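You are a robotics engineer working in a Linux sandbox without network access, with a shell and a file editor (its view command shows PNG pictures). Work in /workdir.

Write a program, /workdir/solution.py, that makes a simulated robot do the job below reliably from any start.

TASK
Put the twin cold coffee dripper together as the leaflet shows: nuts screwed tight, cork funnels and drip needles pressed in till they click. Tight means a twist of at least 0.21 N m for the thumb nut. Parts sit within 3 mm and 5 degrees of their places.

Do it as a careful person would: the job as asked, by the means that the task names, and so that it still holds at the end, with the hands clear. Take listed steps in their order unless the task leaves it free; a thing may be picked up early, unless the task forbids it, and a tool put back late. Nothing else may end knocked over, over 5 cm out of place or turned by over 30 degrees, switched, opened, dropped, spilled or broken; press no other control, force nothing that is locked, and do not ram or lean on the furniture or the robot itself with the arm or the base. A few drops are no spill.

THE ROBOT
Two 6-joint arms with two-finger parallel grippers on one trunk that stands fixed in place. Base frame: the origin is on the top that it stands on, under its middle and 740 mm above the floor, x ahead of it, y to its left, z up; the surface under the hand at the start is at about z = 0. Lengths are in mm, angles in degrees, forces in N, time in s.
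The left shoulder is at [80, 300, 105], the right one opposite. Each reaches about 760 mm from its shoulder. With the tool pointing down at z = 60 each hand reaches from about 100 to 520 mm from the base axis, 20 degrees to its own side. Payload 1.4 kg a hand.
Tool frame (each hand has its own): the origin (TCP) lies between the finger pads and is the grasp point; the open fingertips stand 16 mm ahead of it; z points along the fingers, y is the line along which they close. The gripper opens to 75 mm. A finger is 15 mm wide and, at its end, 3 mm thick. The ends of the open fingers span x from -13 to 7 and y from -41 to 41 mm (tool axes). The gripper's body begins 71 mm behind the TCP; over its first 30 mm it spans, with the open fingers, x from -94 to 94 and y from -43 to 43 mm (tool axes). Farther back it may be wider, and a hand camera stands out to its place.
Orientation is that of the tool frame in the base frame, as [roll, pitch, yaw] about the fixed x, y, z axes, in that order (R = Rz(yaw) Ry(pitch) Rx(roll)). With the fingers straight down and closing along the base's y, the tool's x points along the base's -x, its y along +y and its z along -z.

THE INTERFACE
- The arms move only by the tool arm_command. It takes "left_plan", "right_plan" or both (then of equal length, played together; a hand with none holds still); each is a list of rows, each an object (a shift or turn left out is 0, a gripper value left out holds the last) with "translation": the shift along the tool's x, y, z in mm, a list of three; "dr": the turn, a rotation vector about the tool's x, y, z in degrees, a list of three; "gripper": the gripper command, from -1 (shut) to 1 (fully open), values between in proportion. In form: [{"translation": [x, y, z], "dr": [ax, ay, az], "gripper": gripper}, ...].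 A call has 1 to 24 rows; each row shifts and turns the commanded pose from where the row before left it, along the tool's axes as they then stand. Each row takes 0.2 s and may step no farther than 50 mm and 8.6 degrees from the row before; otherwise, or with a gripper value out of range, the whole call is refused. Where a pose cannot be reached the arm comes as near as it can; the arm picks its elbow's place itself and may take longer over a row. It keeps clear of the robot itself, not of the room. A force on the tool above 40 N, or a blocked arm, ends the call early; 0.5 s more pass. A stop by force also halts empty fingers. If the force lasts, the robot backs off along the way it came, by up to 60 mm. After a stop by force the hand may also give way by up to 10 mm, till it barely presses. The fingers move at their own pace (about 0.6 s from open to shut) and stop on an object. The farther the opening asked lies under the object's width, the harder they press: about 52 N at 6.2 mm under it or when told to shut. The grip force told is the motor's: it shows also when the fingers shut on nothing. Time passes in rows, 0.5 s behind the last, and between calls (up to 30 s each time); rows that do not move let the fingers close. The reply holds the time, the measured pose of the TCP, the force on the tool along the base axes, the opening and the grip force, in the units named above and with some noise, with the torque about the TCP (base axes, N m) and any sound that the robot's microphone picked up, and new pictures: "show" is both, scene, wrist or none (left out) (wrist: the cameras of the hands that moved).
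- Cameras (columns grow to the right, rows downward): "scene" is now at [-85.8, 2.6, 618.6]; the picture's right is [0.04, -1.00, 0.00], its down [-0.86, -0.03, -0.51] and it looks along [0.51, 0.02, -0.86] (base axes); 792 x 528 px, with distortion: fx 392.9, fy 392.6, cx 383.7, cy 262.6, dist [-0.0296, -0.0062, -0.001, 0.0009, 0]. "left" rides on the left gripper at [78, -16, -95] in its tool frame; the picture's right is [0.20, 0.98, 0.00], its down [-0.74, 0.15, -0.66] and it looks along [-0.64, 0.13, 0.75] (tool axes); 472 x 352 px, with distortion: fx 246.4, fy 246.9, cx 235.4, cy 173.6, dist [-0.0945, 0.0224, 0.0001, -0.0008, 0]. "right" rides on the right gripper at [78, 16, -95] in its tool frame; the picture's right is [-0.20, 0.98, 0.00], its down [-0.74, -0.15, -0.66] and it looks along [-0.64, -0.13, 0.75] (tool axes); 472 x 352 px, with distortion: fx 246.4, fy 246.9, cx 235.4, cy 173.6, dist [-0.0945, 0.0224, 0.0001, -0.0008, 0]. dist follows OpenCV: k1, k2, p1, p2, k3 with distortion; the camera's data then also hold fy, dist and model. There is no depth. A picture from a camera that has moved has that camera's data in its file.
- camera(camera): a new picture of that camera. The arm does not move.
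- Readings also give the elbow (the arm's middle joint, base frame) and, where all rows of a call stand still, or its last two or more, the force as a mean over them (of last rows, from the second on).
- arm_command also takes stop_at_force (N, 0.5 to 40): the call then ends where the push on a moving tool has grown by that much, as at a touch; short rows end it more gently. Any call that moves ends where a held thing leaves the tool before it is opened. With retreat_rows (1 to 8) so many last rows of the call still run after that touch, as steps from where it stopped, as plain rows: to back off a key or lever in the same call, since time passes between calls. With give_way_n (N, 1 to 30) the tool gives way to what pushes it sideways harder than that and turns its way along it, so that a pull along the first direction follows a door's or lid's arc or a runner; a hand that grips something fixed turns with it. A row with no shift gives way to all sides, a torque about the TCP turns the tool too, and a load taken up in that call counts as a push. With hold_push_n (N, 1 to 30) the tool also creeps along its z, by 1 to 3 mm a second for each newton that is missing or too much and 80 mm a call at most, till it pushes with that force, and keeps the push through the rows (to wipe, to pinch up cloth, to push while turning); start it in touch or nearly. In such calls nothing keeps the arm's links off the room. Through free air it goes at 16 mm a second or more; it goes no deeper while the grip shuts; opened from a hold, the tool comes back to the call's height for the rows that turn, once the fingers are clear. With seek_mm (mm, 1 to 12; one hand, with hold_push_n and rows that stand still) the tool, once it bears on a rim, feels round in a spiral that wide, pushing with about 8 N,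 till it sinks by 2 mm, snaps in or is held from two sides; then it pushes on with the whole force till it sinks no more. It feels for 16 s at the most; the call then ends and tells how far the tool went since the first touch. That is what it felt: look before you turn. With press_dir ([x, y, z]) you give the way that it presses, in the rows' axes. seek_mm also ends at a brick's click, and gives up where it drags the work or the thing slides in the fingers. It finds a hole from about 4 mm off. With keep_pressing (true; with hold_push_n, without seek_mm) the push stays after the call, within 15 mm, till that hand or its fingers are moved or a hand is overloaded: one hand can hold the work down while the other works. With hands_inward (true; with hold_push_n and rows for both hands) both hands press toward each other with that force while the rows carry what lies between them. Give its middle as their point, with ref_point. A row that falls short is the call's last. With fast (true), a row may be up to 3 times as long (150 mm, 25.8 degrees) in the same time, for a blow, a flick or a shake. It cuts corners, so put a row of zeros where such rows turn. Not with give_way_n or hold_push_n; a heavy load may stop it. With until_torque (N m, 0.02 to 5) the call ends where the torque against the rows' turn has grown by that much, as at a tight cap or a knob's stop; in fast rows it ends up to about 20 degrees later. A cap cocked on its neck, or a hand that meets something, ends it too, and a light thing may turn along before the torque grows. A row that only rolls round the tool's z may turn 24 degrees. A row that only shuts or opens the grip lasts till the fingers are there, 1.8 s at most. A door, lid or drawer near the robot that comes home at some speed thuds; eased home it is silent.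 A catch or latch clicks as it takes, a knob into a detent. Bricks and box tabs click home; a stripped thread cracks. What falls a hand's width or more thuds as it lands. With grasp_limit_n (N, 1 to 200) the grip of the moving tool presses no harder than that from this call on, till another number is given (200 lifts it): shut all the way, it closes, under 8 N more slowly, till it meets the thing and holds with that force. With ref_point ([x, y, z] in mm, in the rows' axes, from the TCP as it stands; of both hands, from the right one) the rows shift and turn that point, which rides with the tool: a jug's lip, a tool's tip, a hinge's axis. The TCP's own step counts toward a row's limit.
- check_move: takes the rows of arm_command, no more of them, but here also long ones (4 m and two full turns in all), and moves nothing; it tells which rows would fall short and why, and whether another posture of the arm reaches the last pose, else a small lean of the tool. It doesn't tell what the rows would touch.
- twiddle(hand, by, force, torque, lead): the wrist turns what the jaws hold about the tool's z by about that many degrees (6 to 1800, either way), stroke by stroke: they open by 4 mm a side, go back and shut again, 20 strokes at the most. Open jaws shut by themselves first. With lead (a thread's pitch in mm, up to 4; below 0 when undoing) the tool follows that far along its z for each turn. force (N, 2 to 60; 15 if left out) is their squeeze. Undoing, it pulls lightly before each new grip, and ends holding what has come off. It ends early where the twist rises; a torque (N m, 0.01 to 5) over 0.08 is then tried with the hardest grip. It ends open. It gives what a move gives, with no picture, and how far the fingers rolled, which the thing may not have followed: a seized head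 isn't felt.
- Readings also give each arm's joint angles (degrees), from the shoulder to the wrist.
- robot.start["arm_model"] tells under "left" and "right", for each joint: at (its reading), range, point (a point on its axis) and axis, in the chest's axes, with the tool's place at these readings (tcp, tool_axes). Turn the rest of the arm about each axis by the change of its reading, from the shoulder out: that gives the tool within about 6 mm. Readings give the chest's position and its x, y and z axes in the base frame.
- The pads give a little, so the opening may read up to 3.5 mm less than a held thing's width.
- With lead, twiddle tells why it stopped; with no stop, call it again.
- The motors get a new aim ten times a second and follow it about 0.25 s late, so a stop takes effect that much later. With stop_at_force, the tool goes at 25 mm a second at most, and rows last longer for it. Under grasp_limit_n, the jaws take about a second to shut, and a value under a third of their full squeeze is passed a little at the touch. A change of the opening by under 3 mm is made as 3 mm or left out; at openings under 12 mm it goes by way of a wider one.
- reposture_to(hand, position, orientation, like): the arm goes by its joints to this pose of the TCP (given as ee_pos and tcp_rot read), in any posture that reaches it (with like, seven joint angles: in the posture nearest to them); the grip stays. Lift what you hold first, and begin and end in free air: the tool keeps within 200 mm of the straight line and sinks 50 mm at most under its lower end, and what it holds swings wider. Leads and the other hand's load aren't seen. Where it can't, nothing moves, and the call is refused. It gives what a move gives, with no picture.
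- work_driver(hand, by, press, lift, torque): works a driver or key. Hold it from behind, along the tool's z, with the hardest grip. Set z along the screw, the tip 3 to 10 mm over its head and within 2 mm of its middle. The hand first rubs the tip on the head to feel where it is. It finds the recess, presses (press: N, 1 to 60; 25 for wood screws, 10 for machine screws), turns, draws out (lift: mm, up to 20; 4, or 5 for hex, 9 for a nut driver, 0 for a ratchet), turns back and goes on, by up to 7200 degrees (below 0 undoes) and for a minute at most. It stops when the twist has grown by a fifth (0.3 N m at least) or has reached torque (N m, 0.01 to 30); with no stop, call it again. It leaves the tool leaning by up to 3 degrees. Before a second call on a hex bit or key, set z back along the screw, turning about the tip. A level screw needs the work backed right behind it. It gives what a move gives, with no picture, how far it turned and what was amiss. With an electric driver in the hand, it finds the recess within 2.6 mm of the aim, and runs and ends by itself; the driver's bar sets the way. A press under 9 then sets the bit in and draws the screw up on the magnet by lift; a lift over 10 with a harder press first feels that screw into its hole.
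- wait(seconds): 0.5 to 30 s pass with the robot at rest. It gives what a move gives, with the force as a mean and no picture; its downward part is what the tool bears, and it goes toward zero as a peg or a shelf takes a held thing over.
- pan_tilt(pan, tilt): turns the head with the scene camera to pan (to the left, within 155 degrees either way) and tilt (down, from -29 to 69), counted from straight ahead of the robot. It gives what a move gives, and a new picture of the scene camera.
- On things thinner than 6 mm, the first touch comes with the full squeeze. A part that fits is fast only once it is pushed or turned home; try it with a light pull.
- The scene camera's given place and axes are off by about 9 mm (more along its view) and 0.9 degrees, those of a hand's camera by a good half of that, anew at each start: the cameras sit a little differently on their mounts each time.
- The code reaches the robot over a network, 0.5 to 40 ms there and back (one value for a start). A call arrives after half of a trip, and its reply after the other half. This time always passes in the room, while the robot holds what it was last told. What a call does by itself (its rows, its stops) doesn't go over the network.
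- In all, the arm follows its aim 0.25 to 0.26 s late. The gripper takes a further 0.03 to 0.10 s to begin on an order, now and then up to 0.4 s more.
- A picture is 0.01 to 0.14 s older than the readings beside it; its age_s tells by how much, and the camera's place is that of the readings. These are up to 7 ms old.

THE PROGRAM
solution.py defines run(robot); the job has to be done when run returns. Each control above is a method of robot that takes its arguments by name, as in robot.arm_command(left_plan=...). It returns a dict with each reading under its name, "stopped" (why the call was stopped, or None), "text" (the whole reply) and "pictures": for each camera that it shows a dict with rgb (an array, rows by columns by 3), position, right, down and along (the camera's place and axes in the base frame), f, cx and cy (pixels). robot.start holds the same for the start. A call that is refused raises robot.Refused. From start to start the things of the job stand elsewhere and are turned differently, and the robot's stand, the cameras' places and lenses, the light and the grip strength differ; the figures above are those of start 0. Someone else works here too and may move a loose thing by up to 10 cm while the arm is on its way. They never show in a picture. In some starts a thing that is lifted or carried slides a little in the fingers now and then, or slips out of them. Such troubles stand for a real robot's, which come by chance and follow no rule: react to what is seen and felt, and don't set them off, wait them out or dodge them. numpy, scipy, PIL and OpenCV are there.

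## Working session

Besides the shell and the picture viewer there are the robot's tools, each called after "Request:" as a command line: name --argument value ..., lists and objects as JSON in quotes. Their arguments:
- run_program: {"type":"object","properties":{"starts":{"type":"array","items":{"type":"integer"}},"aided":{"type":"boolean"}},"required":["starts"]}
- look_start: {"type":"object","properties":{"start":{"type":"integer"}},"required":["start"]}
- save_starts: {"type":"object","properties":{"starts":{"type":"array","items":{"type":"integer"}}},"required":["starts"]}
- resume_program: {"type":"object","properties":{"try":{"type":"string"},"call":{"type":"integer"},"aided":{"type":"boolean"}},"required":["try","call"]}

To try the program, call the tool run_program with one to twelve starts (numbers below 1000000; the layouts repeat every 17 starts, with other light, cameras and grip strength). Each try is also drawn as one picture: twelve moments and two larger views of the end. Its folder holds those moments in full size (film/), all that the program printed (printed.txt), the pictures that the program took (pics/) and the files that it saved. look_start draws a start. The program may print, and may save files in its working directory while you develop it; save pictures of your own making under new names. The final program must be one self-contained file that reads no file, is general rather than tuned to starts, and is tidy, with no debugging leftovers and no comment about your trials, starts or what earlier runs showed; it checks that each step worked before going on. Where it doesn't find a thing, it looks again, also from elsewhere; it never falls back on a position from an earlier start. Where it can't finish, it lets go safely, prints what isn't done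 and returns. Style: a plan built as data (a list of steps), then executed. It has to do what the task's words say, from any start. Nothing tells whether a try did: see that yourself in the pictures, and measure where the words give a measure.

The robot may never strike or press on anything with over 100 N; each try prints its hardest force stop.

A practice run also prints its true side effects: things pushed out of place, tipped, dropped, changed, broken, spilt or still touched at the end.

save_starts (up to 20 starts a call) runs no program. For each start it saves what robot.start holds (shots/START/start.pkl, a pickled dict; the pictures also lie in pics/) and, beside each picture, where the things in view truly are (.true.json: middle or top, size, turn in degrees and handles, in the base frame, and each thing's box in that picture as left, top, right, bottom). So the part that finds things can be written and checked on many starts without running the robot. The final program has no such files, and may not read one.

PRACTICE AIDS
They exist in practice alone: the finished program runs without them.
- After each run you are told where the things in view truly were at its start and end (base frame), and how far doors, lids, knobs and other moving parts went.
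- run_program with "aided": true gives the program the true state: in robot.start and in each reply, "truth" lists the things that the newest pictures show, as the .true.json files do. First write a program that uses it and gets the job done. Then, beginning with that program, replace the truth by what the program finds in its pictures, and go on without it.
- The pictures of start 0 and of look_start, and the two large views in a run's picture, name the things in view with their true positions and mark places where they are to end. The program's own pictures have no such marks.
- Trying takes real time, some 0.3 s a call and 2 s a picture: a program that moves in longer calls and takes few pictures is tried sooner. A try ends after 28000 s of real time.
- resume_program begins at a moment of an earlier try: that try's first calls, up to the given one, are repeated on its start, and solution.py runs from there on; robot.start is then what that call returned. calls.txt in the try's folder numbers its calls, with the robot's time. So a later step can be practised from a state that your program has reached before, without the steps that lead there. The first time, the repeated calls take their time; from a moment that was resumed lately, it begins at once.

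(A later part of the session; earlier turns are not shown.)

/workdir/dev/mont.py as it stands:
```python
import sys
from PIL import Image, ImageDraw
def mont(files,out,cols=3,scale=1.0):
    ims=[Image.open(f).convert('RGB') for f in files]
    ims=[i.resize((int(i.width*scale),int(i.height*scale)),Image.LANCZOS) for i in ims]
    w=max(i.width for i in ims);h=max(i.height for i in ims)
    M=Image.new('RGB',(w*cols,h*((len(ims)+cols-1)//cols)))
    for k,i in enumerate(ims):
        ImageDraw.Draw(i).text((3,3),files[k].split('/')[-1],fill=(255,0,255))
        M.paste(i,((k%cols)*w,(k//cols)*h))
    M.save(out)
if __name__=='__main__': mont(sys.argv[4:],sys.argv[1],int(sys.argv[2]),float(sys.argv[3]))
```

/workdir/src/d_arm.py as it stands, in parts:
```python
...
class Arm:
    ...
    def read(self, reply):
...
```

```bash
cd /workdir; grep -v "^  #\|^route\|^   thing" runs/052_start30/log.txt | cut -c1-220 | sed -n '/STEP fit the right flask/,$p' | head -120
```

```text
STEP fit the right flask state_36.pkl sim 109.5 real 307
take flask [117.06  78.77  -0.  ] left 58.78 15.0 -80.0 to [388.74 216.76  19.  ] 0.0
review flask [117.06  78.77  -0.  ] [-0.77 -2.86 -0.  ] 0.33
   pic v016_approach.jpg
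review flask [116.29  75.9   -0.  ] [ 0.01 -0.24 -0.  ] 0.44
pinpoint [-0.95  2.67  1.66]
   pic v017_look.jpg
   truth flask [100.0, 83.0, 36.0] [0.0, 72.0] tilt 0 yaw -38.0 | believed-true [15.34 -4.67] 1.7 tilt 0.0
settle [ 0.42 -0.55  4.17] [0.9, 0.2, 1.5]
settle [ 0.22 -0.99 -0.65] [0.2, 0.3, 1.0]
gripped 53.6 [ 0.44 -0.38 -1.31  0.26 -0.08  0.05]
inhand [ 1.73  0.15  0.27 -0.46 -1.54 -0.01] 49.56 [-0.1  -0.11  0.37 -0.12 -3.74 -0.01] 40.83
   truth flask [95.0, 103.0, 136.0] [99.0, 173.0] tilt 1 yaw -38.0 | believed-true [16.66 -4.  ] 2.5 tilt 1.4
   pic v018_inhand.jpg
bring 29.35 -10.14
inhand [ 2.68  0.26  0.44  0.02 -2.6   0.01] 45.13 [-0.36  0.22  0.29 -0.04 -6.52 -0.01] 56.53
   truth flask [347.0, 224.0, 144.0] [105.0, 184.0] tilt 5 yaw 25.0 | believed-true [18.05 -2.71] 2.4 tilt 0.7
   pic v019_inhand.jpg
inhand [ 2.38  0.18  0.03  0.04 -2.6   0.01] 64.18 [-0.62  0.22  0.49 -0.   -6.48 -0.  ] 70.97
   truth flask [371.0, 218.0, 74.0] [35.0, 114.0] tilt 6 yaw 26.0 | believed-true [17.38 -2.04] 2.0 tilt 0.1
   pic v020_inhand.jpg
locate [-1.26  0.66  0.   -0.35 -0.03 -0.02] 0.95 {}
   pic v021_seat.jpg
goal [0. 0. 0.] [-1.26  0.67 -0.   -0.35 -0.03 -0.02]
poise [-1.28 -0.47  0.32]
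poise [0.08 0.25 0.38]
lower [-0.54  0.69  1.27  0.09 -0.06  0.14] -2.0 2.0
locate [-1.53 -1.17  0.49 -0.3  -0.4  -0.18] 0.92 {}
   pic v022_seat.jpg
VERIFY fit the right flask [ 1.51 -4.61  1.41 -5.38 -1.26  0.  ] 0.35 0.55
   pic v023_verify.jpg
   truth flask [371.0, 220.0, 57.0] [18.0, 97.0] tilt 6 yaw 26.0 | believed-true [17.74 -3.24] 1.0 tilt 0.0
free 0 [387.54 217.39  56.82] 0.0 91.28 0
free 0 [389.44 217.4   56.85] 5.62 138.25 0
free 0 [389.44 217.4   56.86] 5.63 138.23 0
examined flask [388.74 216.76  55.  ] [389.5  217.4   56.26] 5.62 0.44
   truth flask [371.0, 220.0, 57.0] [18.0, 97.0] tilt 6 yaw 26.0 | believed-true [18.5 -2.6] 2.4 tilt 5.6
   pic v024_examine.jpg
   pic v025_examine.jpg
INSPECT [ 0.75  0.64  1.26 -0.44 -5.6   0.  ]
TROUBLE fit the right flask the flask sits askew
STEP fit the right flask state_54.pkl sim 150.4 real 432
take flask [393.01 217.13  20.43] left 48.82 13.0 -10.11 to [200. 600.   0.] 0.0
review flask [393.01 217.13  20.43] [-0.1 -1.2  0. ] 0.45
review filter [403.31  49.7   -0.  ] [-0.31 -2.06  0.  ] 0.83
   pic v026_approach.jpg
review flask [392.91 215.92  20.43] [2.29 2.99 0.  ] 0.35
pinpoint [-4.05 -1.84  0.35]
   pic v027_look.jpg
   truth flask [371.0, 220.0, 57.0] [18.0, 97.0] tilt 6 yaw 26.0 | believed-true [16.63 -2.65] 2.8 tilt 5.6
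settle [-0.03 -1.46  4.66] [-0.3, -0.4, 2.2]
settle [-0.32 -0.5  -0.06] [-0.2, 0.0, 1.4]
gripped 53.0 [-0.15  0.13 -0.12 -0.01  0.03  0.04]
inhand [ 0.71  0.06  0.46  0.29 -1.2   0.01] 55.01 [-0.38 -0.22 -0.3   0.57 -3.31  0.04] 47.86
   truth flask [349.0, 226.0, 134.0] [95.0, 172.0] tilt 4 yaw 25.0 | believed-true [17.56 -4.42] 3.2 tilt 4.0
   pic v028_inhand.jpg
bring 29.47 69.86
inhand [ 1.73  0.12 -0.53 -0.06 -0.51  0.  ] 42.22 [-0.15 -0.06 -0.4   0.24 -3.28  0.02] 35.82
   truth flask [175.0, 582.0, 141.0] [104.0, 177.0] tilt 1 yaw 105.0 | believed-true [17.87 -1.58] 1.1 tilt 0.6
   pic v029_inhand.jpg
inhand [ 1.73  0.19 -0.54  0.17 -0.66  0.01] 47.21 [-0.1   0.05 -0.37  0.25 -3.28  0.02] 41.01
   truth flask [183.0, 602.0, 68.0] [32.0, 104.0] tilt 0 yaw 105.0 | believed-true [17.43 -1.99] -0.2 tilt 0.2
   pic v030_inhand.jpg
poise [ 0.08 -0.14  1.7 ]
lower [-0.05  0.47 -0.11  0.24 -0.06 -0.06] -5 -1.5
take flask [199.95 600.47   0.  ] left 58.82 15.0 69.86 to [388.74 216.76  19.  ] 0.0
review flask [199.95 600.47   0.  ] [0.77 4.22 0.  ] 0.27
   pic v031_approach.jpg
review flask [200.71 604.69   0.  ] [-0.48 -2.67  0.  ] 0.31
pinpoint [-0.43 -1.34  1.11]
   pic v032_look.jpg
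   truth flask [183.0, 602.0, 36.0] [0.0, 72.0] tilt 0 yaw 105.0 | believed-true [16.8  -1.31] 1.1 tilt 0.0
settle [0.23 0.17 3.64] [1.1, 1.0, 1.4]
settle [0.33 0.03 0.94] [0.7, 1.3, 1.8]
gripped 53.0 [-0.36  0.07 -1.15  0.01  0.04 -0.05]
inhand [ 1.74  0.21 -1.73 -0.03 -0.61  0.01] 47.29 [-0.18 -0.01 -1.56  0.31 -3.45  0.02] 40.89
   truth flask [175.0, 583.0, 134.0] [97.0, 172.0] tilt 2 yaw 105.0 | believed-true [18.12 -2.1 ] 3.1 tilt 1.6
   pic v033_inhand.jpg
bring 29.34 -10.14
inhand [-1.92 -0.26 -2.25  0.13 -0.05  0.01] 42.11 [ 2.29  0.33 -9.55  0.29  0.54  0.01] 57.36
   truth flask [348.0, 223.0, 138.0] [102.0, 175.0] tilt 1 yaw 23.0 | believed-true [19.19 -3.1 ] 7.8 tilt 0.4
   pic v034_inhand.jpg
SLID [ 1.68  0.35 -9.57] 15.25
TROUBLE fit the right flask the flask has slid in the fingers
bring 29.33 -30.15
inhand [ 1.88  0.06 -1.91 -0.28  0.42  0.01] 35.33 [ 2.09  0.05 -2.53 -0.28  0.36  0.  ] 35.62
   truth flask [434.0, 84.0, 137.0] [96.0, 179.0] tilt 9 yaw 5.0 | believed-true [19.63 -5.41] 4.1 tilt 9.2
   pic v035_inhand.jpg
inhand [-1.9  -0.11  2.04 -0.   -0.59 -0.  ] 51.89 [-1.99 -0.14  2.33  0.02 -0.64 -0.  ] 51.47
   truth flask [460.0, 68.0, 69.0] [33.0, 105.0] tilt 1 yaw 4.0 | believed-true [19.37 -5.81] -2.7 tilt 0.2
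   pic v036_inhand.jpg
poise [-1.07  1.96 -0.55]
poise [ 0.41  0.67 -1.78]
lower [-0.37  1.23 -2.37  0.2   0.05  0.06] -5 -1.5
lower [-0.25  1.15 -2.68  0.05 -0.2   0.06] -11 -7.5
STEP fit the right flask state_84.pkl sim 209.9 real 547
take flask [479.74  61.15   0.  ] left 57.67 15.0 -0.14 to [388.74 216.76  19.  ] 0.0
review flask [479.74  61.15   0.  ] [-1.5   1.77  0.  ] 0.43
review tank [625.15 -62.38   0.  ] [-0.25 -1.94  0.  ] 0.65
review lid [522.81 -30.45  -0.  ] [-0.93 -1.39  0.  ] 0.82
   pic v037_approach.jpg
review flask [478.24  62.92   0.  ] [3.84 0.43 0.  ] 0.27
pinpoint [-3.97  0.96 -0.65]
   pic v038_look.jpg
   truth flask [461.0, 68.0, 36.0] [0.0, 72.0] tilt 0 yaw 4.0 | believed-true [17.1 -3.7] -0.6 tilt 0.0
settle [-0.93 -1.48  0.98] [1.2, -2.0, 0.7]
settle [-0.27  0.4  -3.61] [1.9, -1.6, 0.8]
settle [-1.05  0.6  -3.68] [-1.4, 0.4, -1.6]
gripped 53.3 [ 0.12 -1.   -0.39  0.07  0.04 -0.17]
TROUBLE fit the right flask the left arm was stopped in row 10 (left hand): the held thing left the tool; the commanded pose is now the measured one
lost flask [454.47  68.11 111.84]
STEP fit the right flask state_94.pkl sim 225.0 real 567
search ['flask'] [449.07  71.41  15.  ]
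   pic v039_search.jpg
fallen flask [(np.float64(0.36), array([389.29,  87.45,  27.  ]), 90), (np.float64(0.35), array([389.41,  87.73,  27.  ]), 90), (np.float64(0.25), array([400.42,  94.17,  27.  ]), 90), (np.float64(0.19), array([398.37,  
free 0 [391.04  87.99  27.29] 90.0 47.46 -0.05
free 0 [392.27  87.62  26.64] 92.79 46.17 -0.32
free 0 [391.64  87.89  26.97] 91.48 49.1 -0.13
free 180 [379.31  90.26  27.29] 90.0 20.22 -2.04
free 180 [379.09  90.14  28.05] 91.55 19.5 -1.98
```

```bash
cd /workdir && grep -v "^route\|^   thing" runs/052_start36/log.txt | cut -c1-200 | sed -n '/STEP fit the right cork/,$p' | head -150
```

```text
STEP fit the right cork state_111.pkl sim 286.2 real 562
take cork [157.16 252.76  -0.  ] left 43.63 10.0 10.0 to [364.72  22.62  88.5 ] 0.0
  #112 arm_command left t=288.8 real=2.5 rows=9 F=[0.7, 0.1, 1.4] w=75.0 
review cork [157.16 252.76  -0.  ] [ 3.71 -2.19  0.  ] 0.87
review lid [265.04 301.92  -0.  ] [ 2.16  2.01 -0.  ] 0.84
   pic v040_approach.jpg
  #113 arm_command left t=291.2 real=2.4 rows=8 F=[-0.5, -1.9, 1.6] w=75.0 
review cork [160.86 250.57  -0.  ] [ 0.08 -0.3   0.  ] 0.68
pinpoint [ 0.43  0.23 -0.62]
   pic v041_look.jpg
   truth cork [166.0, 247.0, 8.0] [0.0, 16.0] tilt 0 yaw -10.0 | believed-true [-4.63  3.5 ] -0.6 tilt 0.0
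  #114 arm_command left t=292.5 real=1.1 rows=3 F=[0.4, 0.9, 0.8] w=75.0 
settle [ 0.32 -0.86  3.27] [0.4, 0.9, 0.8]
  #115 arm_command left t=293.2 real=0.6 rows=1 F=[-1.0, -1.6, 0.7] w=75.0 
settle [ 0.23  0.92 -0.63] [-1.0, -1.6, 0.7]
  #116 arm_command left t=295.0 real=3.3 rows=5 F=[0.0, -1.7, 0.7] w=53.7 
gripped 53.7 [ 0.8  -0.81 -1.1  -0.12 -0.01  0.18]
  #117 arm_command left t=297.5 real=3.7 rows=10 F=[0.6, 1.0, -1.1] w=53.7 
inhand [ 0.18  0.16  0.42  0.11 -0.12 -0.  ] 77.2 [-1.33 -0.1   2.09  0.09  1.42  0.  ] 80.68
   truth cork [152.0, 246.0, 106.0] [98.0, 114.0] tilt 0 yaw -9.0 | believed-true [-4.59  2.38] -0.8 tilt 0.5
   pic v042_inhand.jpg
bring 28.49 -9.56
  #118 arm_command left t=300.3 real=4.7 rows=10 F=[-3.3, 2.7, -1.2] w=53.7 
inhand [ 0.34  0.16  0.18  0.07 -0.32 -0.  ] 72.41 [-1.34 -0.15  2.09  0.05  1.44  0.01] 71.24
   truth cork [360.0, 27.0, 137.0] [124.0, 151.0] tilt 10 yaw -28.0 | believed-true [-4.06  2.32] 4.5 tilt 9.7
   pic v043_inhand.jpg
  #119 arm_command left t=302.5 real=3.4 rows=8 F=[-2.9, 3.1, -1.5] w=53.7 
inhand [ 0.31  0.21  0.17 -0.   -0.34 -0.  ] 75.43 [-1.43 -0.06  2.11 -0.02  1.35  0.  ] 76.75
   truth cork [367.0, 21.0, 112.0] [103.0, 120.0] tilt 0 yaw -29.0 | believed-true [-3.13  2.48] -0.5 tilt 0.3
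   pic v044_inhand.jpg
locate [ 0.97 -0.06 -0.5  -0.14 -0.25 -0.18] 0.91 {('flask', -50.0): array([-0.17, -0.7 ])}
   pic v045_seat.jpg
goal [0. 0. 0.] [ 0.8  -0.76 -0.49 -0.14 -0.25 -0.18]
  #120 arm_command left t=304.3 real=1.9 rows=4 F=[0.6, -1.7, 1.0] w=53.7 
poise [0.5  0.38 2.43]
  #121 arm_command left t=305.4 real=1.9 rows=3 F=[4.1, -2.6, 4.3] w=53.7 
lower [-0.12 -0.15  4.39 -0.01  0.13  0.15] 3 8
  #122 arm_command left t=306.2 real=1.2 rows=1 F=[0.4, 0.2, 1.1] w=53.7 
  #123 arm_command left t=307.7 real=1.4 rows=4 F=[0.4, -0.1, 0.6] w=74.7 
  #124 arm_command left t=310.1 real=3.1 rows=9 F=[3.6, -2.4, 2.0] w=74.7 
locate [-0.02 -0.06  0.02 -0.32  0.01 -0.13] 0.88 {('flask', -50.0): array([ 0.34, -0.76])}
   pic v046_seat.jpg
VERIFY fit the right cork [-0.45 -0.42  0.14 -0.01  0.25 -0.  ] 0.79 0.79
   pic v047_verify.jpg
   truth cork [369.0, 19.0, 93.0] [85.0, 101.0] tilt 0 yaw -29.0 | believed-true [-4.28  3.62] -0.0 tilt 0.0
STEP press the right cork state_124.pkl sim 310.1 real 596
  #125 arm_command left t=312.4 real=1.5 rows=5 F=[-1.9, 2.8, -2.0] w=26.1 
  #126 arm_command left t=314.6 real=2.3 rows=8 F=[0.9, 0.8, 1.1] w=26.1 
locate [-0.01 -1.23 -0.67 -0.08  0.09  0.05] 0.83 {('flask', -50.0): array([ 0.1 , -0.56])}
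   pic v048_seat.jpg
  #127 arm_command left t=316.1 real=1.1 rows=3 F=[1.1, -0.1, 1.9] w=26.1 
settle [2.19 1.89 4.25] [1.1, -0.1, 1.9]
  #128 arm_command left t=316.9 real=0.7 rows=1 F=[-0.3, 0.0, 1.1] w=26.1 
settle [ 0.14  1.19 -4.52] [-0.3, 0.0, 1.1]
  #129 arm_command left t=317.6 real=0.8 rows=1 F=[-3.9, 4.5, -2.8] w=26.1 {'heard': 'snap'}
settle [-0.66  0.77 -3.63] [-3.9, 4.5, -2.8]
  #130 arm_command left t=318.4 real=0.7 rows=1 F=[-1.9, 2.5, -2.5] w=26.1 
softness left 3.57 16.27 -39.59
  #131 arm_command left t=319.5 real=1.2 rows=3 F=[-2.1, 2.2, 8.3] w=25.8 
  #132 arm_command left t=320.5 real=1.2 rows=2 F=[1.1, -0.5, 15.0] w=25.8 
press 19 [-3.05  3.53 -9.58]
  #133 arm_command left t=321.4 real=1.2 rows=2 F=[1.3, 0.6, 17.1] w=25.8 
press 19 [-3.25  3.53 -9.88]
  #134 arm_command left t=322.4 real=1.2 rows=2 F=[-1.3, 2.2, 15.1] w=25.8 
press 19 [ -3.4    3.78 -10.31]
  #135 arm_command left t=323.3 real=1.3 rows=2 F=[-0.7, 1.2, 17.7] w=25.8 
press 19 [ -3.45   3.82 -10.55]
  #136 arm_command left t=324.3 real=1.2 rows=2 F=[1.7, -0.2, 21.8] w=25.5 
press 22 [ -3.46   3.97 -10.87]
  #137 arm_command left t=325.2 real=1.1 rows=2 F=[-0.5, 1.6, 20.2] w=25.5 
press 22 [ -3.84   3.83 -10.93]
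  #138 arm_command left t=326.2 real=1.6 rows=2 F=[0.8, 0.8, 23.3] w=25.5 
press 22 [ -4.39   4.78 -12.63]
  #139 arm_command left t=327.1 real=1.2 rows=2 F=[0.5, 1.3, 24.5] w=25.5 
press 26 [ -4.44   5.2  -13.16]
  #140 arm_command left t=328.1 real=1.7 rows=2 F=[-0.4, 0.6, 25.6] w=25.5 
press 26 [ -5.31   5.27 -16.11]
  #141 arm_command left t=329.0 real=1.1 rows=2 F=[-1.2, 1.7, 27.2] w=25.5 
press 26 [ -5.39   5.85 -17.56]
  #142 arm_command left t=330.0 real=1.2 rows=2 F=[1.4, -0.9, 30.8] w=25.5 
press 30 [ -5.56   5.93 -17.94]
  #143 arm_command left t=330.9 real=1.1 rows=2 F=[2.2, -1.2, 32.9] w=25.5 
press 30 [ -5.64   6.22 -18.02]
  #144 reposture_to left t=331.8 real=1.2 rows=0 F=[-0.9, -0.3, 0.1] w=25.8 
  #145 arm_command left t=332.6 real=0.9 rows=1 F=[3.9, -2.8, 2.4] w=25.8 
  #146 arm_command left t=333.9 real=2.4 rows=4 F=[1.6, -0.3, 1.1] w=25.8 
  #147 arm_command left t=336.5 real=2.8 rows=10 F=[0.6, 1.1, -1.4] w=26.1 
TROUBLE press the right cork the cork did not click
  #148 reposture_to left t=337.3 real=0.7 rows=0 F=[0.9, -1.1, 0.5] w=26.1 
  #149 arm_command left t=338.8 real=1.3 rows=4 F=[-0.2, 0.0, -0.5] w=42.0 
  #150 arm_command left t=344.9 real=3.9 rows=24 F=[-2.1, -1.3, -1.8] w=75.0 
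  #151 arm_command left t=348.3 real=3.6 rows=14 F=[1.0, -0.4, -0.3] w=75.0 
  #152 arm_command left t=352.7 real=3.8 rows=12 F=[2.2, -1.2, 1.6] w=75.0 
free 0 [364.11  22.06  92.99] 0.0 104.35 0
free 0 [364.1   22.09  93.02] 0.31 104.31 0
free 0 [364.1   22.09  93.02] 0.31 104.31 0
examined cork [364.72  22.62  93.  ] [364.11  22.06  92.99] 0.0 0.89
   truth cork [369.0, 19.0, 93.0] [85.0, 101.0] tilt 0 yaw -28.0 | believed-true [-4.89  3.06] -0.0 tilt 0.0
   pic v049_examine.jpg
   pic v050_examine.jpg
INSPECT [-0.61 -0.56 -0.01  0.    0.   -0.  ]
STEP press the right cork state_152.pkl sim 352.7 real 644
  #153 arm_command left t=355.9 real=2.5 rows=8 F=[-1.9, 2.1, -1.3] w=26.1 
  #154 arm_command left t=358.1 real=2.2 rows=8 F=[0.3, 0.4, 1.2] w=26.1 
locate [ 0.47 -0.6  -1.08  0.09  0.03  0.23] 0.84 {}
   pic v051_seat.jpg
  #155 arm_command left t=359.6 real=1.1 rows=3 F=[1.1, -0.8, 1.7] w=26.1 
settle [-0.39  0.65  4.38] [1.1, -0.8, 1.7]
  #156 arm_command left t=360.3 real=0.7 rows=1 F=[0.9, 0.7, 1.0] w=26.1 
settle [ 0.3  -0.13  1.18] [0.9, 0.7, 1.0]
softness left 4.36 22.4 -39.24
  #157 arm_command left t=361.5 real=1.5 rows=3 F=[-2.7, 1.9, 10.0] w=25.8 
  #158 arm_command left t=362.5 real=1.7 rows=2 F=[-1.6, 0.6, 12.3] w=25.8 
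press 19 [-2.5   3.68 -7.87]
  #159 arm_command left t=363.5 real=1.7 rows=2 F=[-0.4, 0.0, 15.7] w=25.8 
press 19 [-3.02  2.98 -8.29]
  #160 arm_command left t=364.5 real=2.5 rows=2 F=[0.2, -0.5, 17.7] w=25.8 
press 19 [-4.13  2.35 -8.49]
  #161 arm_command left t=365.5 real=1.3 rows=2 F=[-0.3, 1.1, 18.7] w=25.8 
press 19 [-4.22  3.35 -9.16]
  #162 arm_command left t=366.4 real=1.4 rows=2 F=[-1.0, 1.3, 21.1] w=25.5 
press 22 [-4.49  3.82 -9.72]
  #163 arm_command left t=367.4 real=1.4 rows=2 F=[-1.0, 1.6, 22.8] w=25.5 
press 22 [ -5.61   4.63 -11.21]
  #164 arm_command left t=368.3 real=1.5 rows=2 F=[-0.7, 1.7, 23.1] w=25.5 
press 22 [ -5.71   5.04 -13.3 ]
  #165 arm_command left t=369.3 real=1.5 rows=2 F=[0.2, 0.6, 25.6] w=25.5 
press 26 [ -5.53   5.58 -15.82]
  #166 arm_command left t=370.2 real=1.6 rows=2 F=[1.3, 0.3, 27.6] w=25.5 
press 26 [ -5.83   5.68 -16.22]
  #167 arm_command left t=371.2 real=1.9 rows=2 F=[1.4, -0.9, 31.4] w=25.5 
press 26 [ -6.43   5.37 -16.52]
  #168 arm_command left t=372.1 real=1.9 rows=2 F=[1.7, -1.1, 33.4] w=25.5 
press 30 [ -6.6    5.45 -16.89]
  #169 arm_command left t=373.6 real=2.2 rows=2 F=[-0.4, 0.4, 2.2] w=26.1 {'stopped': 'stopped in row 2 (left hand): the arm was blocked (hand on something outside); the commanded pose is now the meas
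  #170 reposture_to left t=374.3 real=1.2 rows=0 F=[0.8, -1.4, 0.3] w=26.1 {'stops so far': 1}
  #171 arm_command left t=375.1 real=1.1 rows=1 F=[-1.4, -0.7, 0.5] w=26.1 {'stops so far': 1}
  #172 arm_command left t=376.4 real=1.9 rows=4 F=[0.6, 0.3, -0.7] w=26.1 {'stops so far': 1}
  #173 arm_command left t=379.0 real=3.3 rows=10 F=[1.0, 0.4, -1.2] w=26.1 {'stops so far': 1}
TROUBLE press the right cork the cork did not click
  #174 reposture_to left t=379.8 real=0.8 rows=0 F=[0.2, -0.2, 1.4] w=26.1 {'stops so far': 1}
  #175 arm_command left t=381.3 real=1.4 rows=4 F=[0.7, -0.3, 0.4] w=42.3 {'stops so far': 1}
  #176 arm_command left t=386.1 real=5.2 rows=18 F=[1.9, -1.0, 1.0] w=75.0 {'stops so far': 1}
  #177 arm_command left t=390.1 real=4.4 rows=12 F=[2.4, -2.8, 2.0] w=75.0 {'stops so far': 1}
free 0 [364.    22.22  93.11] 0.0 107.27 0
free 0 [364.    22.25  93.11] 0.3 106.59 0
free 0 [364.    22.25  93.11] 0.31 106.54 0
examined cork [364.72  22.62  93.  ] [364.    22.22  93.11] 0.0 0.9
   truth cork [369.0, 19.0, 93.0] [85.0, 101.0] tilt 0 yaw -28.0 | believed-true [-5.    3.22] 0.1 tilt 0.0
   pic v052_examine.jpg
```

```bash
cd /workdir && ls runs/052_start36 | grep -v "^v[0-9]\|^state" ; sed -n 120,135p runs/052_start36/calls.txt | cut -c1-300; grep -v "^route\|^   thing" runs/052_start36/log.txt | cut -c1-200 | sed -n '/STEP fit the left cork/,/STEP fit the right cork/p' | grep -v "pic\|inhand\|review" | tail -50; grep -h "heard" runs/05*/log.txt runs/04*/log.txt| grep -o "'heard': '[^']*'" | sort | uniq -c
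```

```text
calls.txt
film
film.png
log.txt
pics
printed.txt
solution.py
120 304.3 s arm_command
121 305.4 s arm_command
122 306.2 s arm_command
123 307.7 s arm_command
124 310.1 s arm_command
125 312.4 s arm_command
126 314.6 s arm_command
127 316.1 s arm_command
128 316.9 s arm_command
129 317.6 s arm_command
130 318.4 s arm_command
131 319.5 s arm_command
132 320.5 s arm_command
133 321.4 s arm_command
134 322.4 s arm_command
135 323.3 s arm_command
pinpoint [0.09 0.83 0.94]
   truth cork [166.0, 247.0, 8.0] [0.0, 16.0] tilt 0 yaw -10.0 | believed-true [ -80.9  -395.88] 0.9 tilt 0.0
  #88 arm_command left t=250.8 real=1.3 rows=3 F=[-0.1, 6.2, -0.1] w=75.0 
settle [ 2.36 -1.2   7.38] [-0.1, 6.2, -0.1]
  #89 arm_command left t=251.6 real=0.7 rows=1 F=[0.4, -0.7, 0.9] w=75.0 
settle [1.19 0.09 0.51] [0.4, -0.7, 0.9]
  #90 arm_command left t=253.3 real=2.6 rows=5 F=[0.8, -3.1, 4.0] w=53.7 
gripped 53.7 [ 0.25 -0.82  0.18  0.22  0.07  0.02]
  #91 arm_command left t=255.9 real=3.7 rows=10 F=[-0.3, 0.0, -1.7] w=53.7 
   truth cork [166.0, 247.0, 8.0] [0.0, 16.0] tilt 0 yaw -10.0 | believed-true [ -80.31 -382.26] 89.2 tilt 1.7
bring 29.39 -29.56
  #92 arm_command left t=259.6 real=5.6 rows=15 F=[-1.8, 0.3, -0.9] w=53.7 
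   truth cork [166.0, 247.0, 8.0] [0.0, 16.0] tilt 0 yaw -10.0 | believed-true [ 191.25 -121.21] 125.8 tilt 0.6
  #93 arm_command left t=261.8 real=3.5 rows=8 F=[-0.4, 0.3, 0.9] w=53.7 
   truth cork [166.0, 247.0, 8.0] [0.0, 16.0] tilt 0 yaw -10.0 | believed-true [ 197.72 -125.25] 105.6 tilt 0.6
locate [ 1.32  1.43 -0.94 -0.41 -0.46  0.38] 0.9 {('flask', 50.0): array([ 0.37, -1.38])}
goal [0. 0. 0.] [ 1.72  0.06 -0.92 -0.41 -0.46  0.38]
  #94 arm_command left t=263.5 real=1.9 rows=4 F=[-1.4, 0.5, 0.0] w=53.7 
poise [ 0.07 -0.75  2.89]
  #95 arm_command left t=264.9 real=2.4 rows=4 F=[1.3, -1.2, 0.7] w=53.7 
lower [ 0.4  -1.05  4.4   0.21 -0.31 -0.15] 3 8
  #96 arm_command left t=265.6 real=1.2 rows=1 F=[0.3, -0.6, 1.4] w=53.7 
  #97 arm_command left t=267.2 real=1.2 rows=4 F=[-1.0, 0.7, -0.3] w=74.7 
  #98 arm_command left t=269.6 real=2.3 rows=9 F=[1.1, -0.8, 0.4] w=74.7 
locate [ 2.02  0.88 -0.64 -0.35 -0.11  0.3 ] 0.86 {('flask', 50.0): array([ 0.09, -1.1 ])}
VERIFY fit the left cork [ 0.13 -0.09  0.36  0.08 -0.16  0.  ] 0.86 0.85
   truth cork [166.0, 247.0, 8.0] [0.0, 16.0] tilt 0 yaw -10.0 | believed-true [ 197.95 -124.38] 85.0 tilt 0.0
STEP press the left cork state_98.pkl sim 269.6 real 544
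  #99 arm_command left t=271.3 real=1.1 rows=2 F=[-3.5, 0.9, -1.7] w=25.5 
  #100 arm_command left t=273.5 real=2.3 rows=8 F=[0.5, 0.3, 1.6] w=25.5 
locate [ 1.63  0.1  -0.58 -0.23 -0.08  0.22] 0.87 {('flask', 50.0): array([ 0.48, -0.87])}
  #101 arm_command left t=275.0 real=1.2 rows=3 F=[0.8, -0.8, 1.3] w=25.5 
settle [-0.6  -0.67  3.9 ] [0.8, -0.8, 1.3]
  #102 arm_command left t=275.8 real=0.7 rows=1 F=[-0.2, -0.8, 1.2] w=25.5 
settle [-0.49 -0.55  0.69] [-0.2, -0.8, 1.2]
softness left 2.55 10.52 -29.36
  #103 arm_command left t=276.9 real=1.2 rows=3 F=[-1.3, 0.8, 8.7] w=25.5 
  #104 arm_command left t=277.9 real=1.4 rows=2 F=[-0.7, 0.8, 12.8] w=25.5 
press 19 [-3.29  0.65 -8.51]
  #105 arm_command left t=278.8 real=1.9 rows=2 F=[1.9, -0.8, 17.1] w=25.5 
press 19 [-3.26  0.86 -8.79]
  #106 arm_command left t=279.8 real=1.3 rows=2 F=[-1.1, 0.4, 17.3] w=25.5 
press 19 [-3.39  0.75 -9.01]
  #107 arm_command left t=280.7 real=1.2 rows=2 F=[-2.0, 0.3, 18.3] w=25.5 {'heard': 'snap'}
press 19 [-3.24  0.58 -9.34]
  #108 reposture_to left t=281.5 real=1.0 rows=0 F=[-1.0, 0.3, -0.9] w=25.5 
  #109 arm_command left t=282.3 real=0.9 rows=1 F=[1.2, -0.2, 1.2] w=25.5 
  #110 arm_command left t=283.6 real=1.5 rows=4 F=[1.0, 0.2, 1.2] w=25.5 
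  #111 arm_command left t=286.2 real=2.6 rows=10 F=[1.5, -1.2, 1.5] w=25.5 
STEP fit the right cork state_111.pkl sim 286.2 real 562
     87 'heard': 'snap'
      2 'heard': 'thud'
```

```bash
cd /workdir && python3 - <<'EOF'
import glob,re
for f in sorted(glob.glob('runs/0[345]*/log.txt')):
    step=None;last=[]
    L=open(f).read().split('\n')
    for i,l in enumerate(L):
        if l.startswith('STEP'): step=l.split(' state')[0]
        if "'snap'" in l and not (L[i+1].startswith('press')):
            print(f,step,l[:120],'|',L[i+1][:60])
EOF
grep -h "truth cork" runs/052_start36/log.txt | cut -c1-80 | uniq -c | tail; tail -3 runs/052_start36/log.txt | cut -c1-900
```

```text
runs/030_start0/log.txt None   #3 arm_command left t=670.4 real=5.1 rows=2 F=[0.0, 1.0, -0.4] M=[-0.07, -0.08, 0.01] w=10.5 {'stopped': 'stopped in r | Traceback (most recent call last):
runs/039_start1/log.txt STEP fit the right needle   #481 arm_command left t=999.7 real=8.8 rows=3 F=[-1.5, 1.0, -0.6] w=10.6 {'stopped': 'stopped in row 3 (left hand): th | TROUBLE fit the right needle the left arm was stopped: stopp
runs/042_start0/log.txt None   #113 arm_command right t=228.5 real=3.0 rows=3 F=[-2.5, -1.5, 18.8] w=25.8 {'heard': 'snap'} | X 22 [ 0.57  0.76 11.85] True
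runs/047_start17/log.txt STEP press the right needle   #613 arm_command left t=1228.8 real=4.7 rows=3 F=[-1.3, 0.4, 0.2] w=10.6 {'stopped': 'stopped in row 3 (left hand): th |   #614 reposture_to left t=1229.6 real=1.8 rows=0 F=[3.2, -4
runs/052_start35/log.txt STEP press the left needle   #497 arm_command left t=1109.2 real=4.7 rows=3 F=[-1.2, -3.5, 15.8] w=10.5 {'heard': 'snap'} |   #498 reposture_to left t=1110.0 real=2.9 rows=0 F=[-2.1, 1
runs/052_start36/log.txt STEP press the right cork   #129 arm_command left t=317.6 real=0.8 rows=1 F=[-3.9, 4.5, -2.8] w=26.1 {'heard': 'snap'} | settle [-0.66  0.77 -3.63] [-3.9, 4.5, -2.8]
      7    truth cork [166.0, 247.0, 8.0] [0.0, 16.0] tilt 0 yaw -10.0 | believed-true [
      1    truth cork [152.0, 246.0, 106.0] [98.0, 114.0] tilt 0 yaw -9.0 | believed-tru
      1    truth cork [360.0, 27.0, 137.0] [124.0, 151.0] tilt 10 yaw -28.0 | believed-t
      1    truth cork [367.0, 21.0, 112.0] [103.0, 120.0] tilt 0 yaw -29.0 | believed-tr
      1    truth cork [369.0, 19.0, 93.0] [85.0, 101.0] tilt 0 yaw -29.0 | believed-true
      2    truth cork [369.0, 19.0, 93.0] [85.0, 101.0] tilt 0 yaw -28.0 | believed-true
      2    truth cork [369.0, 20.0, 93.0] [85.0, 101.0] tilt 0 yaw -28.0 | believed-true
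      2    truth cork [369.0, 20.0, 93.0] [85.0, 101.0] tilt 0 yaw -27.0 | believed-true
      1    truth cork [369.0, 19.0, 93.0] [85.0, 101.0] tilt 0 yaw -27.0 | believed-true
  #336 pan_tilt right t=639.1 real=2.5 rows=0 F=[1.1, 0.8, -0.8] w=42.0 {'stops so far': 2}
FINAL [('shelf', [245.0, 70.0, 17.0], 0), ('leg', [490.0, 120.0, 76.0], 0), ('flask', [369.0, 119.0, 55.0], 0), ('cup', [560.0, 452.0, 34.0], 0), ('filter', [481.0, 207.0, 30.0], 0), ('tank', [289.0, 406.0, 48.0], 0), ('lid', [273.0, 300.0, 8.0], 0), ('leg', [490.0, 20.0, 76.0], 0), ('flask', [369.0, 19.0, 55.0], 0), ('cup', [480.0, -226.0, 34.0], 0), ('filter', [576.0, -207.0, 30.0], 0), ('tank', [334.0, -258.0, 48.0], 0), ('lid', [372.0, -126.0, 8.0], 0), ('cork', [369.0, 19.0, 93.0], 0), ('nut', [455.0, 301.0, 8.0], 0), ('needle', [230.0, -117.0, 52.0], 0)]
END sim 639.1 real 1046 cpu 54 rss 331
```

View /workdir/runs/052_start36/v049_examine.jpg

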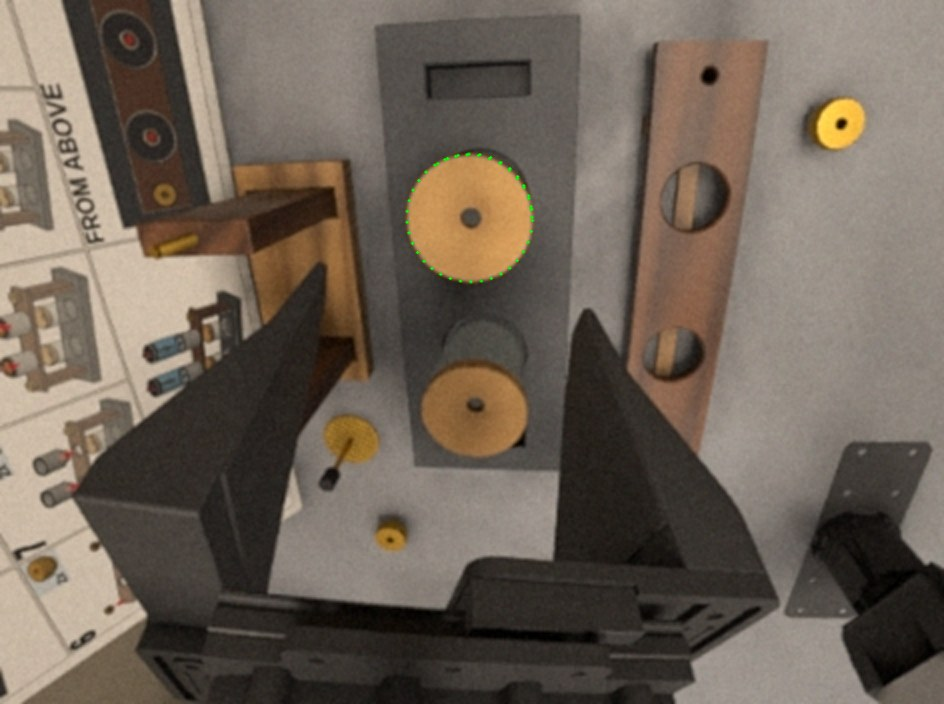

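```bash
cd /workdir && grep -v "^  #\|^route\|^   thing" runs/052_start30/log.txt | cut -c1-260 | sed -n '/state_94/,$p' | sed 's/np.float64//g; s/array//g' | head -90; grep "thing\|errors" runs/052_start30/log.txt | head -8
```

```text
STEP fit the right flask state_94.pkl sim 225.0 real 567
search ['flask'] [449.07  71.41  15.  ]
   pic v039_search.jpg
fallen flask [((0.36), ([389.29,  87.45,  27.  ]), 90), ((0.35), ([389.41,  87.73,  27.  ]), 90), ((0.25), ([400.42,  94.17,  27.  ]), 90), ((0.19), ([398.37,  83.34,  36.  ]), 0)]
free 0 [391.04  87.99  27.29] 90.0 47.46 -0.05
free 0 [392.27  87.62  26.64] 92.79 46.17 -0.32
free 0 [391.64  87.89  26.97] 91.48 49.1 -0.13
free 180 [379.31  90.26  27.29] 90.0 20.22 -2.04
free 180 [379.09  90.14  28.05] 91.55 19.5 -1.98
free 180 [380.16  89.47  34.36] 106.86 2.55 -1.54
examined flask [389.29  87.45  27.  ] [391.62  87.87  27.29] 90.0 0.17
   truth flask [370.0, 91.0, 27.0] [-1.0, 55.0] tilt 90 yaw 78.0 | believed-true [21.62 -3.13] 28.3 tilt 90.0
   pic v040_examine.jpg
   pic v041_examine.jpg
   pic v042_search.jpg
fallen flask [((0.39), ([388.52,  88.78,  27.  ]), 90), ((0.38), ([388.52,  88.74,  27.  ]), 90), ((0.35), ([416.18, 333.69,  27.  ]), 90), ((0.34), ([416.8 , 334.06,  27.  ]), 90)]
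free 0 [420.71 327.99  27.58] 90.0 -35.2 -1.26
free 0 [419.71 329.61  30.87] 88.13 -38.07 -1.23
free 0 [388.17 318.53  23.59] 103.55 -10.47 0.01
free 180 [402.83 315.97  27.12] 90.0 -8.33 0.55
free 180 [396.63 317.13  23.24] 73.34 -15.64 0.18
free 180 [414.64 332.63  31.58] 88.68 -13.46 1.29
examined flask [416.18 333.69  27.  ] [414.11 332.35  31.56] 88.68 0.0
   truth flask [371.0, 320.0, 55.0] [19.0, 91.0] tilt 0 yaw -153.0 | believed-true [43.11 12.35] 11.7 tilt 88.7
   pic v043_examine.jpg
   pic v044_examine.jpg
free 0 [426.7  361.03  34.05] 0.0 -15.03 0
free 0 [424.2  357.07  31.45] 12.05 16.93 0
free 0 [423.66 366.23  18.  ] 15.18 -1.0 0
examined flask [444.52 358.67  36.  ] [424.14 356.96  30.86] 12.05 0.08
   truth flask [371.0, 320.0, 55.0] [19.0, 91.0] tilt 0 yaw -153.0 | believed-true [53.14 36.96] -23.3 tilt 12.1
   pic v045_examine.jpg
   pic v046_examine.jpg
search ['flask'] [379.99  89.15  15.  ]
   pic v047_search.jpg
fallen flask [((0.42), ([387.55,  85.52,  27.  ]), 90), ((0.41), ([387.12,  85.53,  27.  ]), 90), ((0.24), ([389.08,  83.45,  27.  ]), 90), ((0.14), ([371.51,  77.15,  36.  ]), 0)]
search ['flask'] [110. 600.  15.]
   pic v048_search.jpg
fallen flask [(0.0, ([388.74, 216.76,  55.  ]), 0)]
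search ['flask'] [590. 640.  15.]
   pic v049_search.jpg
fallen flask [(0.0, ([388.74, 216.76,  55.  ]), 0)]
search ['flask'] [470. -60.  15.]
   pic v050_search.jpg
fallen flask [((0.06), ([429.07,  75.79,  27.  ]), 90), ((0.05), ([436.76,  88.86,  27.  ]), 90), ((0.04), ([431.94,  92.93,  27.  ]), 90), ((0.03), ([426.96,  82.3 ,  36.  ]), 0)]
search ['flask'] [590. 340.  15.]
   pic v051_search.jpg
fallen flask [(0.0, ([388.74, 216.76,  55.  ]), 0)]
search ['flask'] [570. 220.  15.]
   pic v052_search.jpg
fallen flask [((0.17), ([380.49, 350.71,  27.  ]), 90), ((0.13), ([387.13, 352.48,  27.  ]), 90), ((0.08), ([398.54, 287.78,  27.  ]), 90), ((0.06), ([415.06, 299.13,  51.  ]), 90)]
free 0 [389.67 363.    26.75] 90.0 1.61 -0.14
free 0 [389.73 363.32  20.94] 87.34 -4.88 -0.16
free 0 [390.7  363.87  18.86] 90.05 -4.91 -0.12
free 180 [380.02 362.    25.96] 90.0 -9.66 0.28
free 180 [380.42 362.87  23.53] 88.23 -11.69 0.32
free 180 [388.88 345.26  23.21] 84.9 -12.37 0.11
examined flask [380.49 350.71  27.  ] [379.42 362.01  25.96] 90.0 0.06
   truth flask [371.0, 320.0, 55.0] [19.0, 91.0] tilt 0 yaw -153.0 | believed-true [ 8.42 42.01] 7.0 tilt 90.0
   pic v053_examine.jpg
   pic v054_examine.jpg
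search ['flask'] [130. -80.  15.]
   pic v055_search.jpg
fallen flask [(0.0, ([388.74, 216.76,  55.  ]), 0)]
search ['flask'] [170. 420.  15.]
search ['flask'] [190. 640.  15.]
   pic v056_search.jpg
fallen flask [(0.0, ([388.74, 216.76,  55.  ]), 0)]
search ['flask'] [670. -80.  15.]
search ['flask'] [ 70. 200.  15.]
   pic v057_search.jpg
fallen flask [((0.23), ([434.97, 341.5 ,  27.  ]), 90), ((0.22), ([434.1 , 342.18,  27.  ]), 90), ((0.13), ([365.97, 336.71,  27.  ]), 90), ((0.11), ([347.21, 326.08,  51.  ]), 90)]
free 0 [428.83 353.62  26.92] 90.0 -25.72 1.56
free 0 [428.98 354.55  44.95] 98.15 -22.1 1.42
free 0 [428.22 354.28  42.94] 103.18 -23.19 1.47
free 180 [435.65 329.02  25.38] 90.0 -25.41 -0.89
free 180 [430.88 328.32  30.29] 80.86 -24.39 -1.55
free 180 [433.94 320.39  24.45] 74.69 -17.84 -1.53
examined flask [434.97 341.5   27.  ] [428.29 353.35  26.92] 90.0 0.0
   truth flask [371.0, 320.0, 55.0] [19.0, 91.0] tilt 0 yaw -153.0 | believed-true [57.29 33.35] 7.9 tilt 90.0
   pic v058_examine.jpg
   pic v059_examine.jpg
search ['flask'] [458.37 352.7   15.  ]
   pic v060_search.jpg
fallen flask [((0.11), ([413.65, 312.87,  27.  ]), 90), ((0.09), ([374.78, 282.28,  51.  ]), 90), ((0.07), ([343.69, 286.67,  27.  ]), 90), ((0.07), ([349.75, 270.23,  27.  ]), 90)]
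search ['flask'] [410. 600.  15.]
   pic v061_search.jpg
fallen flask [(0.0, ([388.74, 216.76,  55.  ]), 0)]
search ['flask'] [ 50. 660.  15.]
   pic v062_search.jpg
   thing base [388.86 266.76  -0.  ] -0.1
   thing shelf [263.73 266.87  12.  ] -0.1
   thing leg rack [509.89 266.44   0.  ] -0.0
   thing leg [508.73 316.54   4.  ] 0.1
   thing leg [508.8  216.35   4.  ] 0.1
   thing needle rack [248.05  51.75  -0.  ] -0.3
   thing needle [248.11  79.46   8.  ] -0.3
   thing needle [248.04  23.43   8.  ] -0.3
```

```bash
cd /workdir/runs/052_start30 && python3 ../../dev/mont.py /tmp/m.jpg 2 0.8 v039_search.jpg v040_examine.jpg v041_examine.jpg v047_search.jpg
```

```text
(no output)
```

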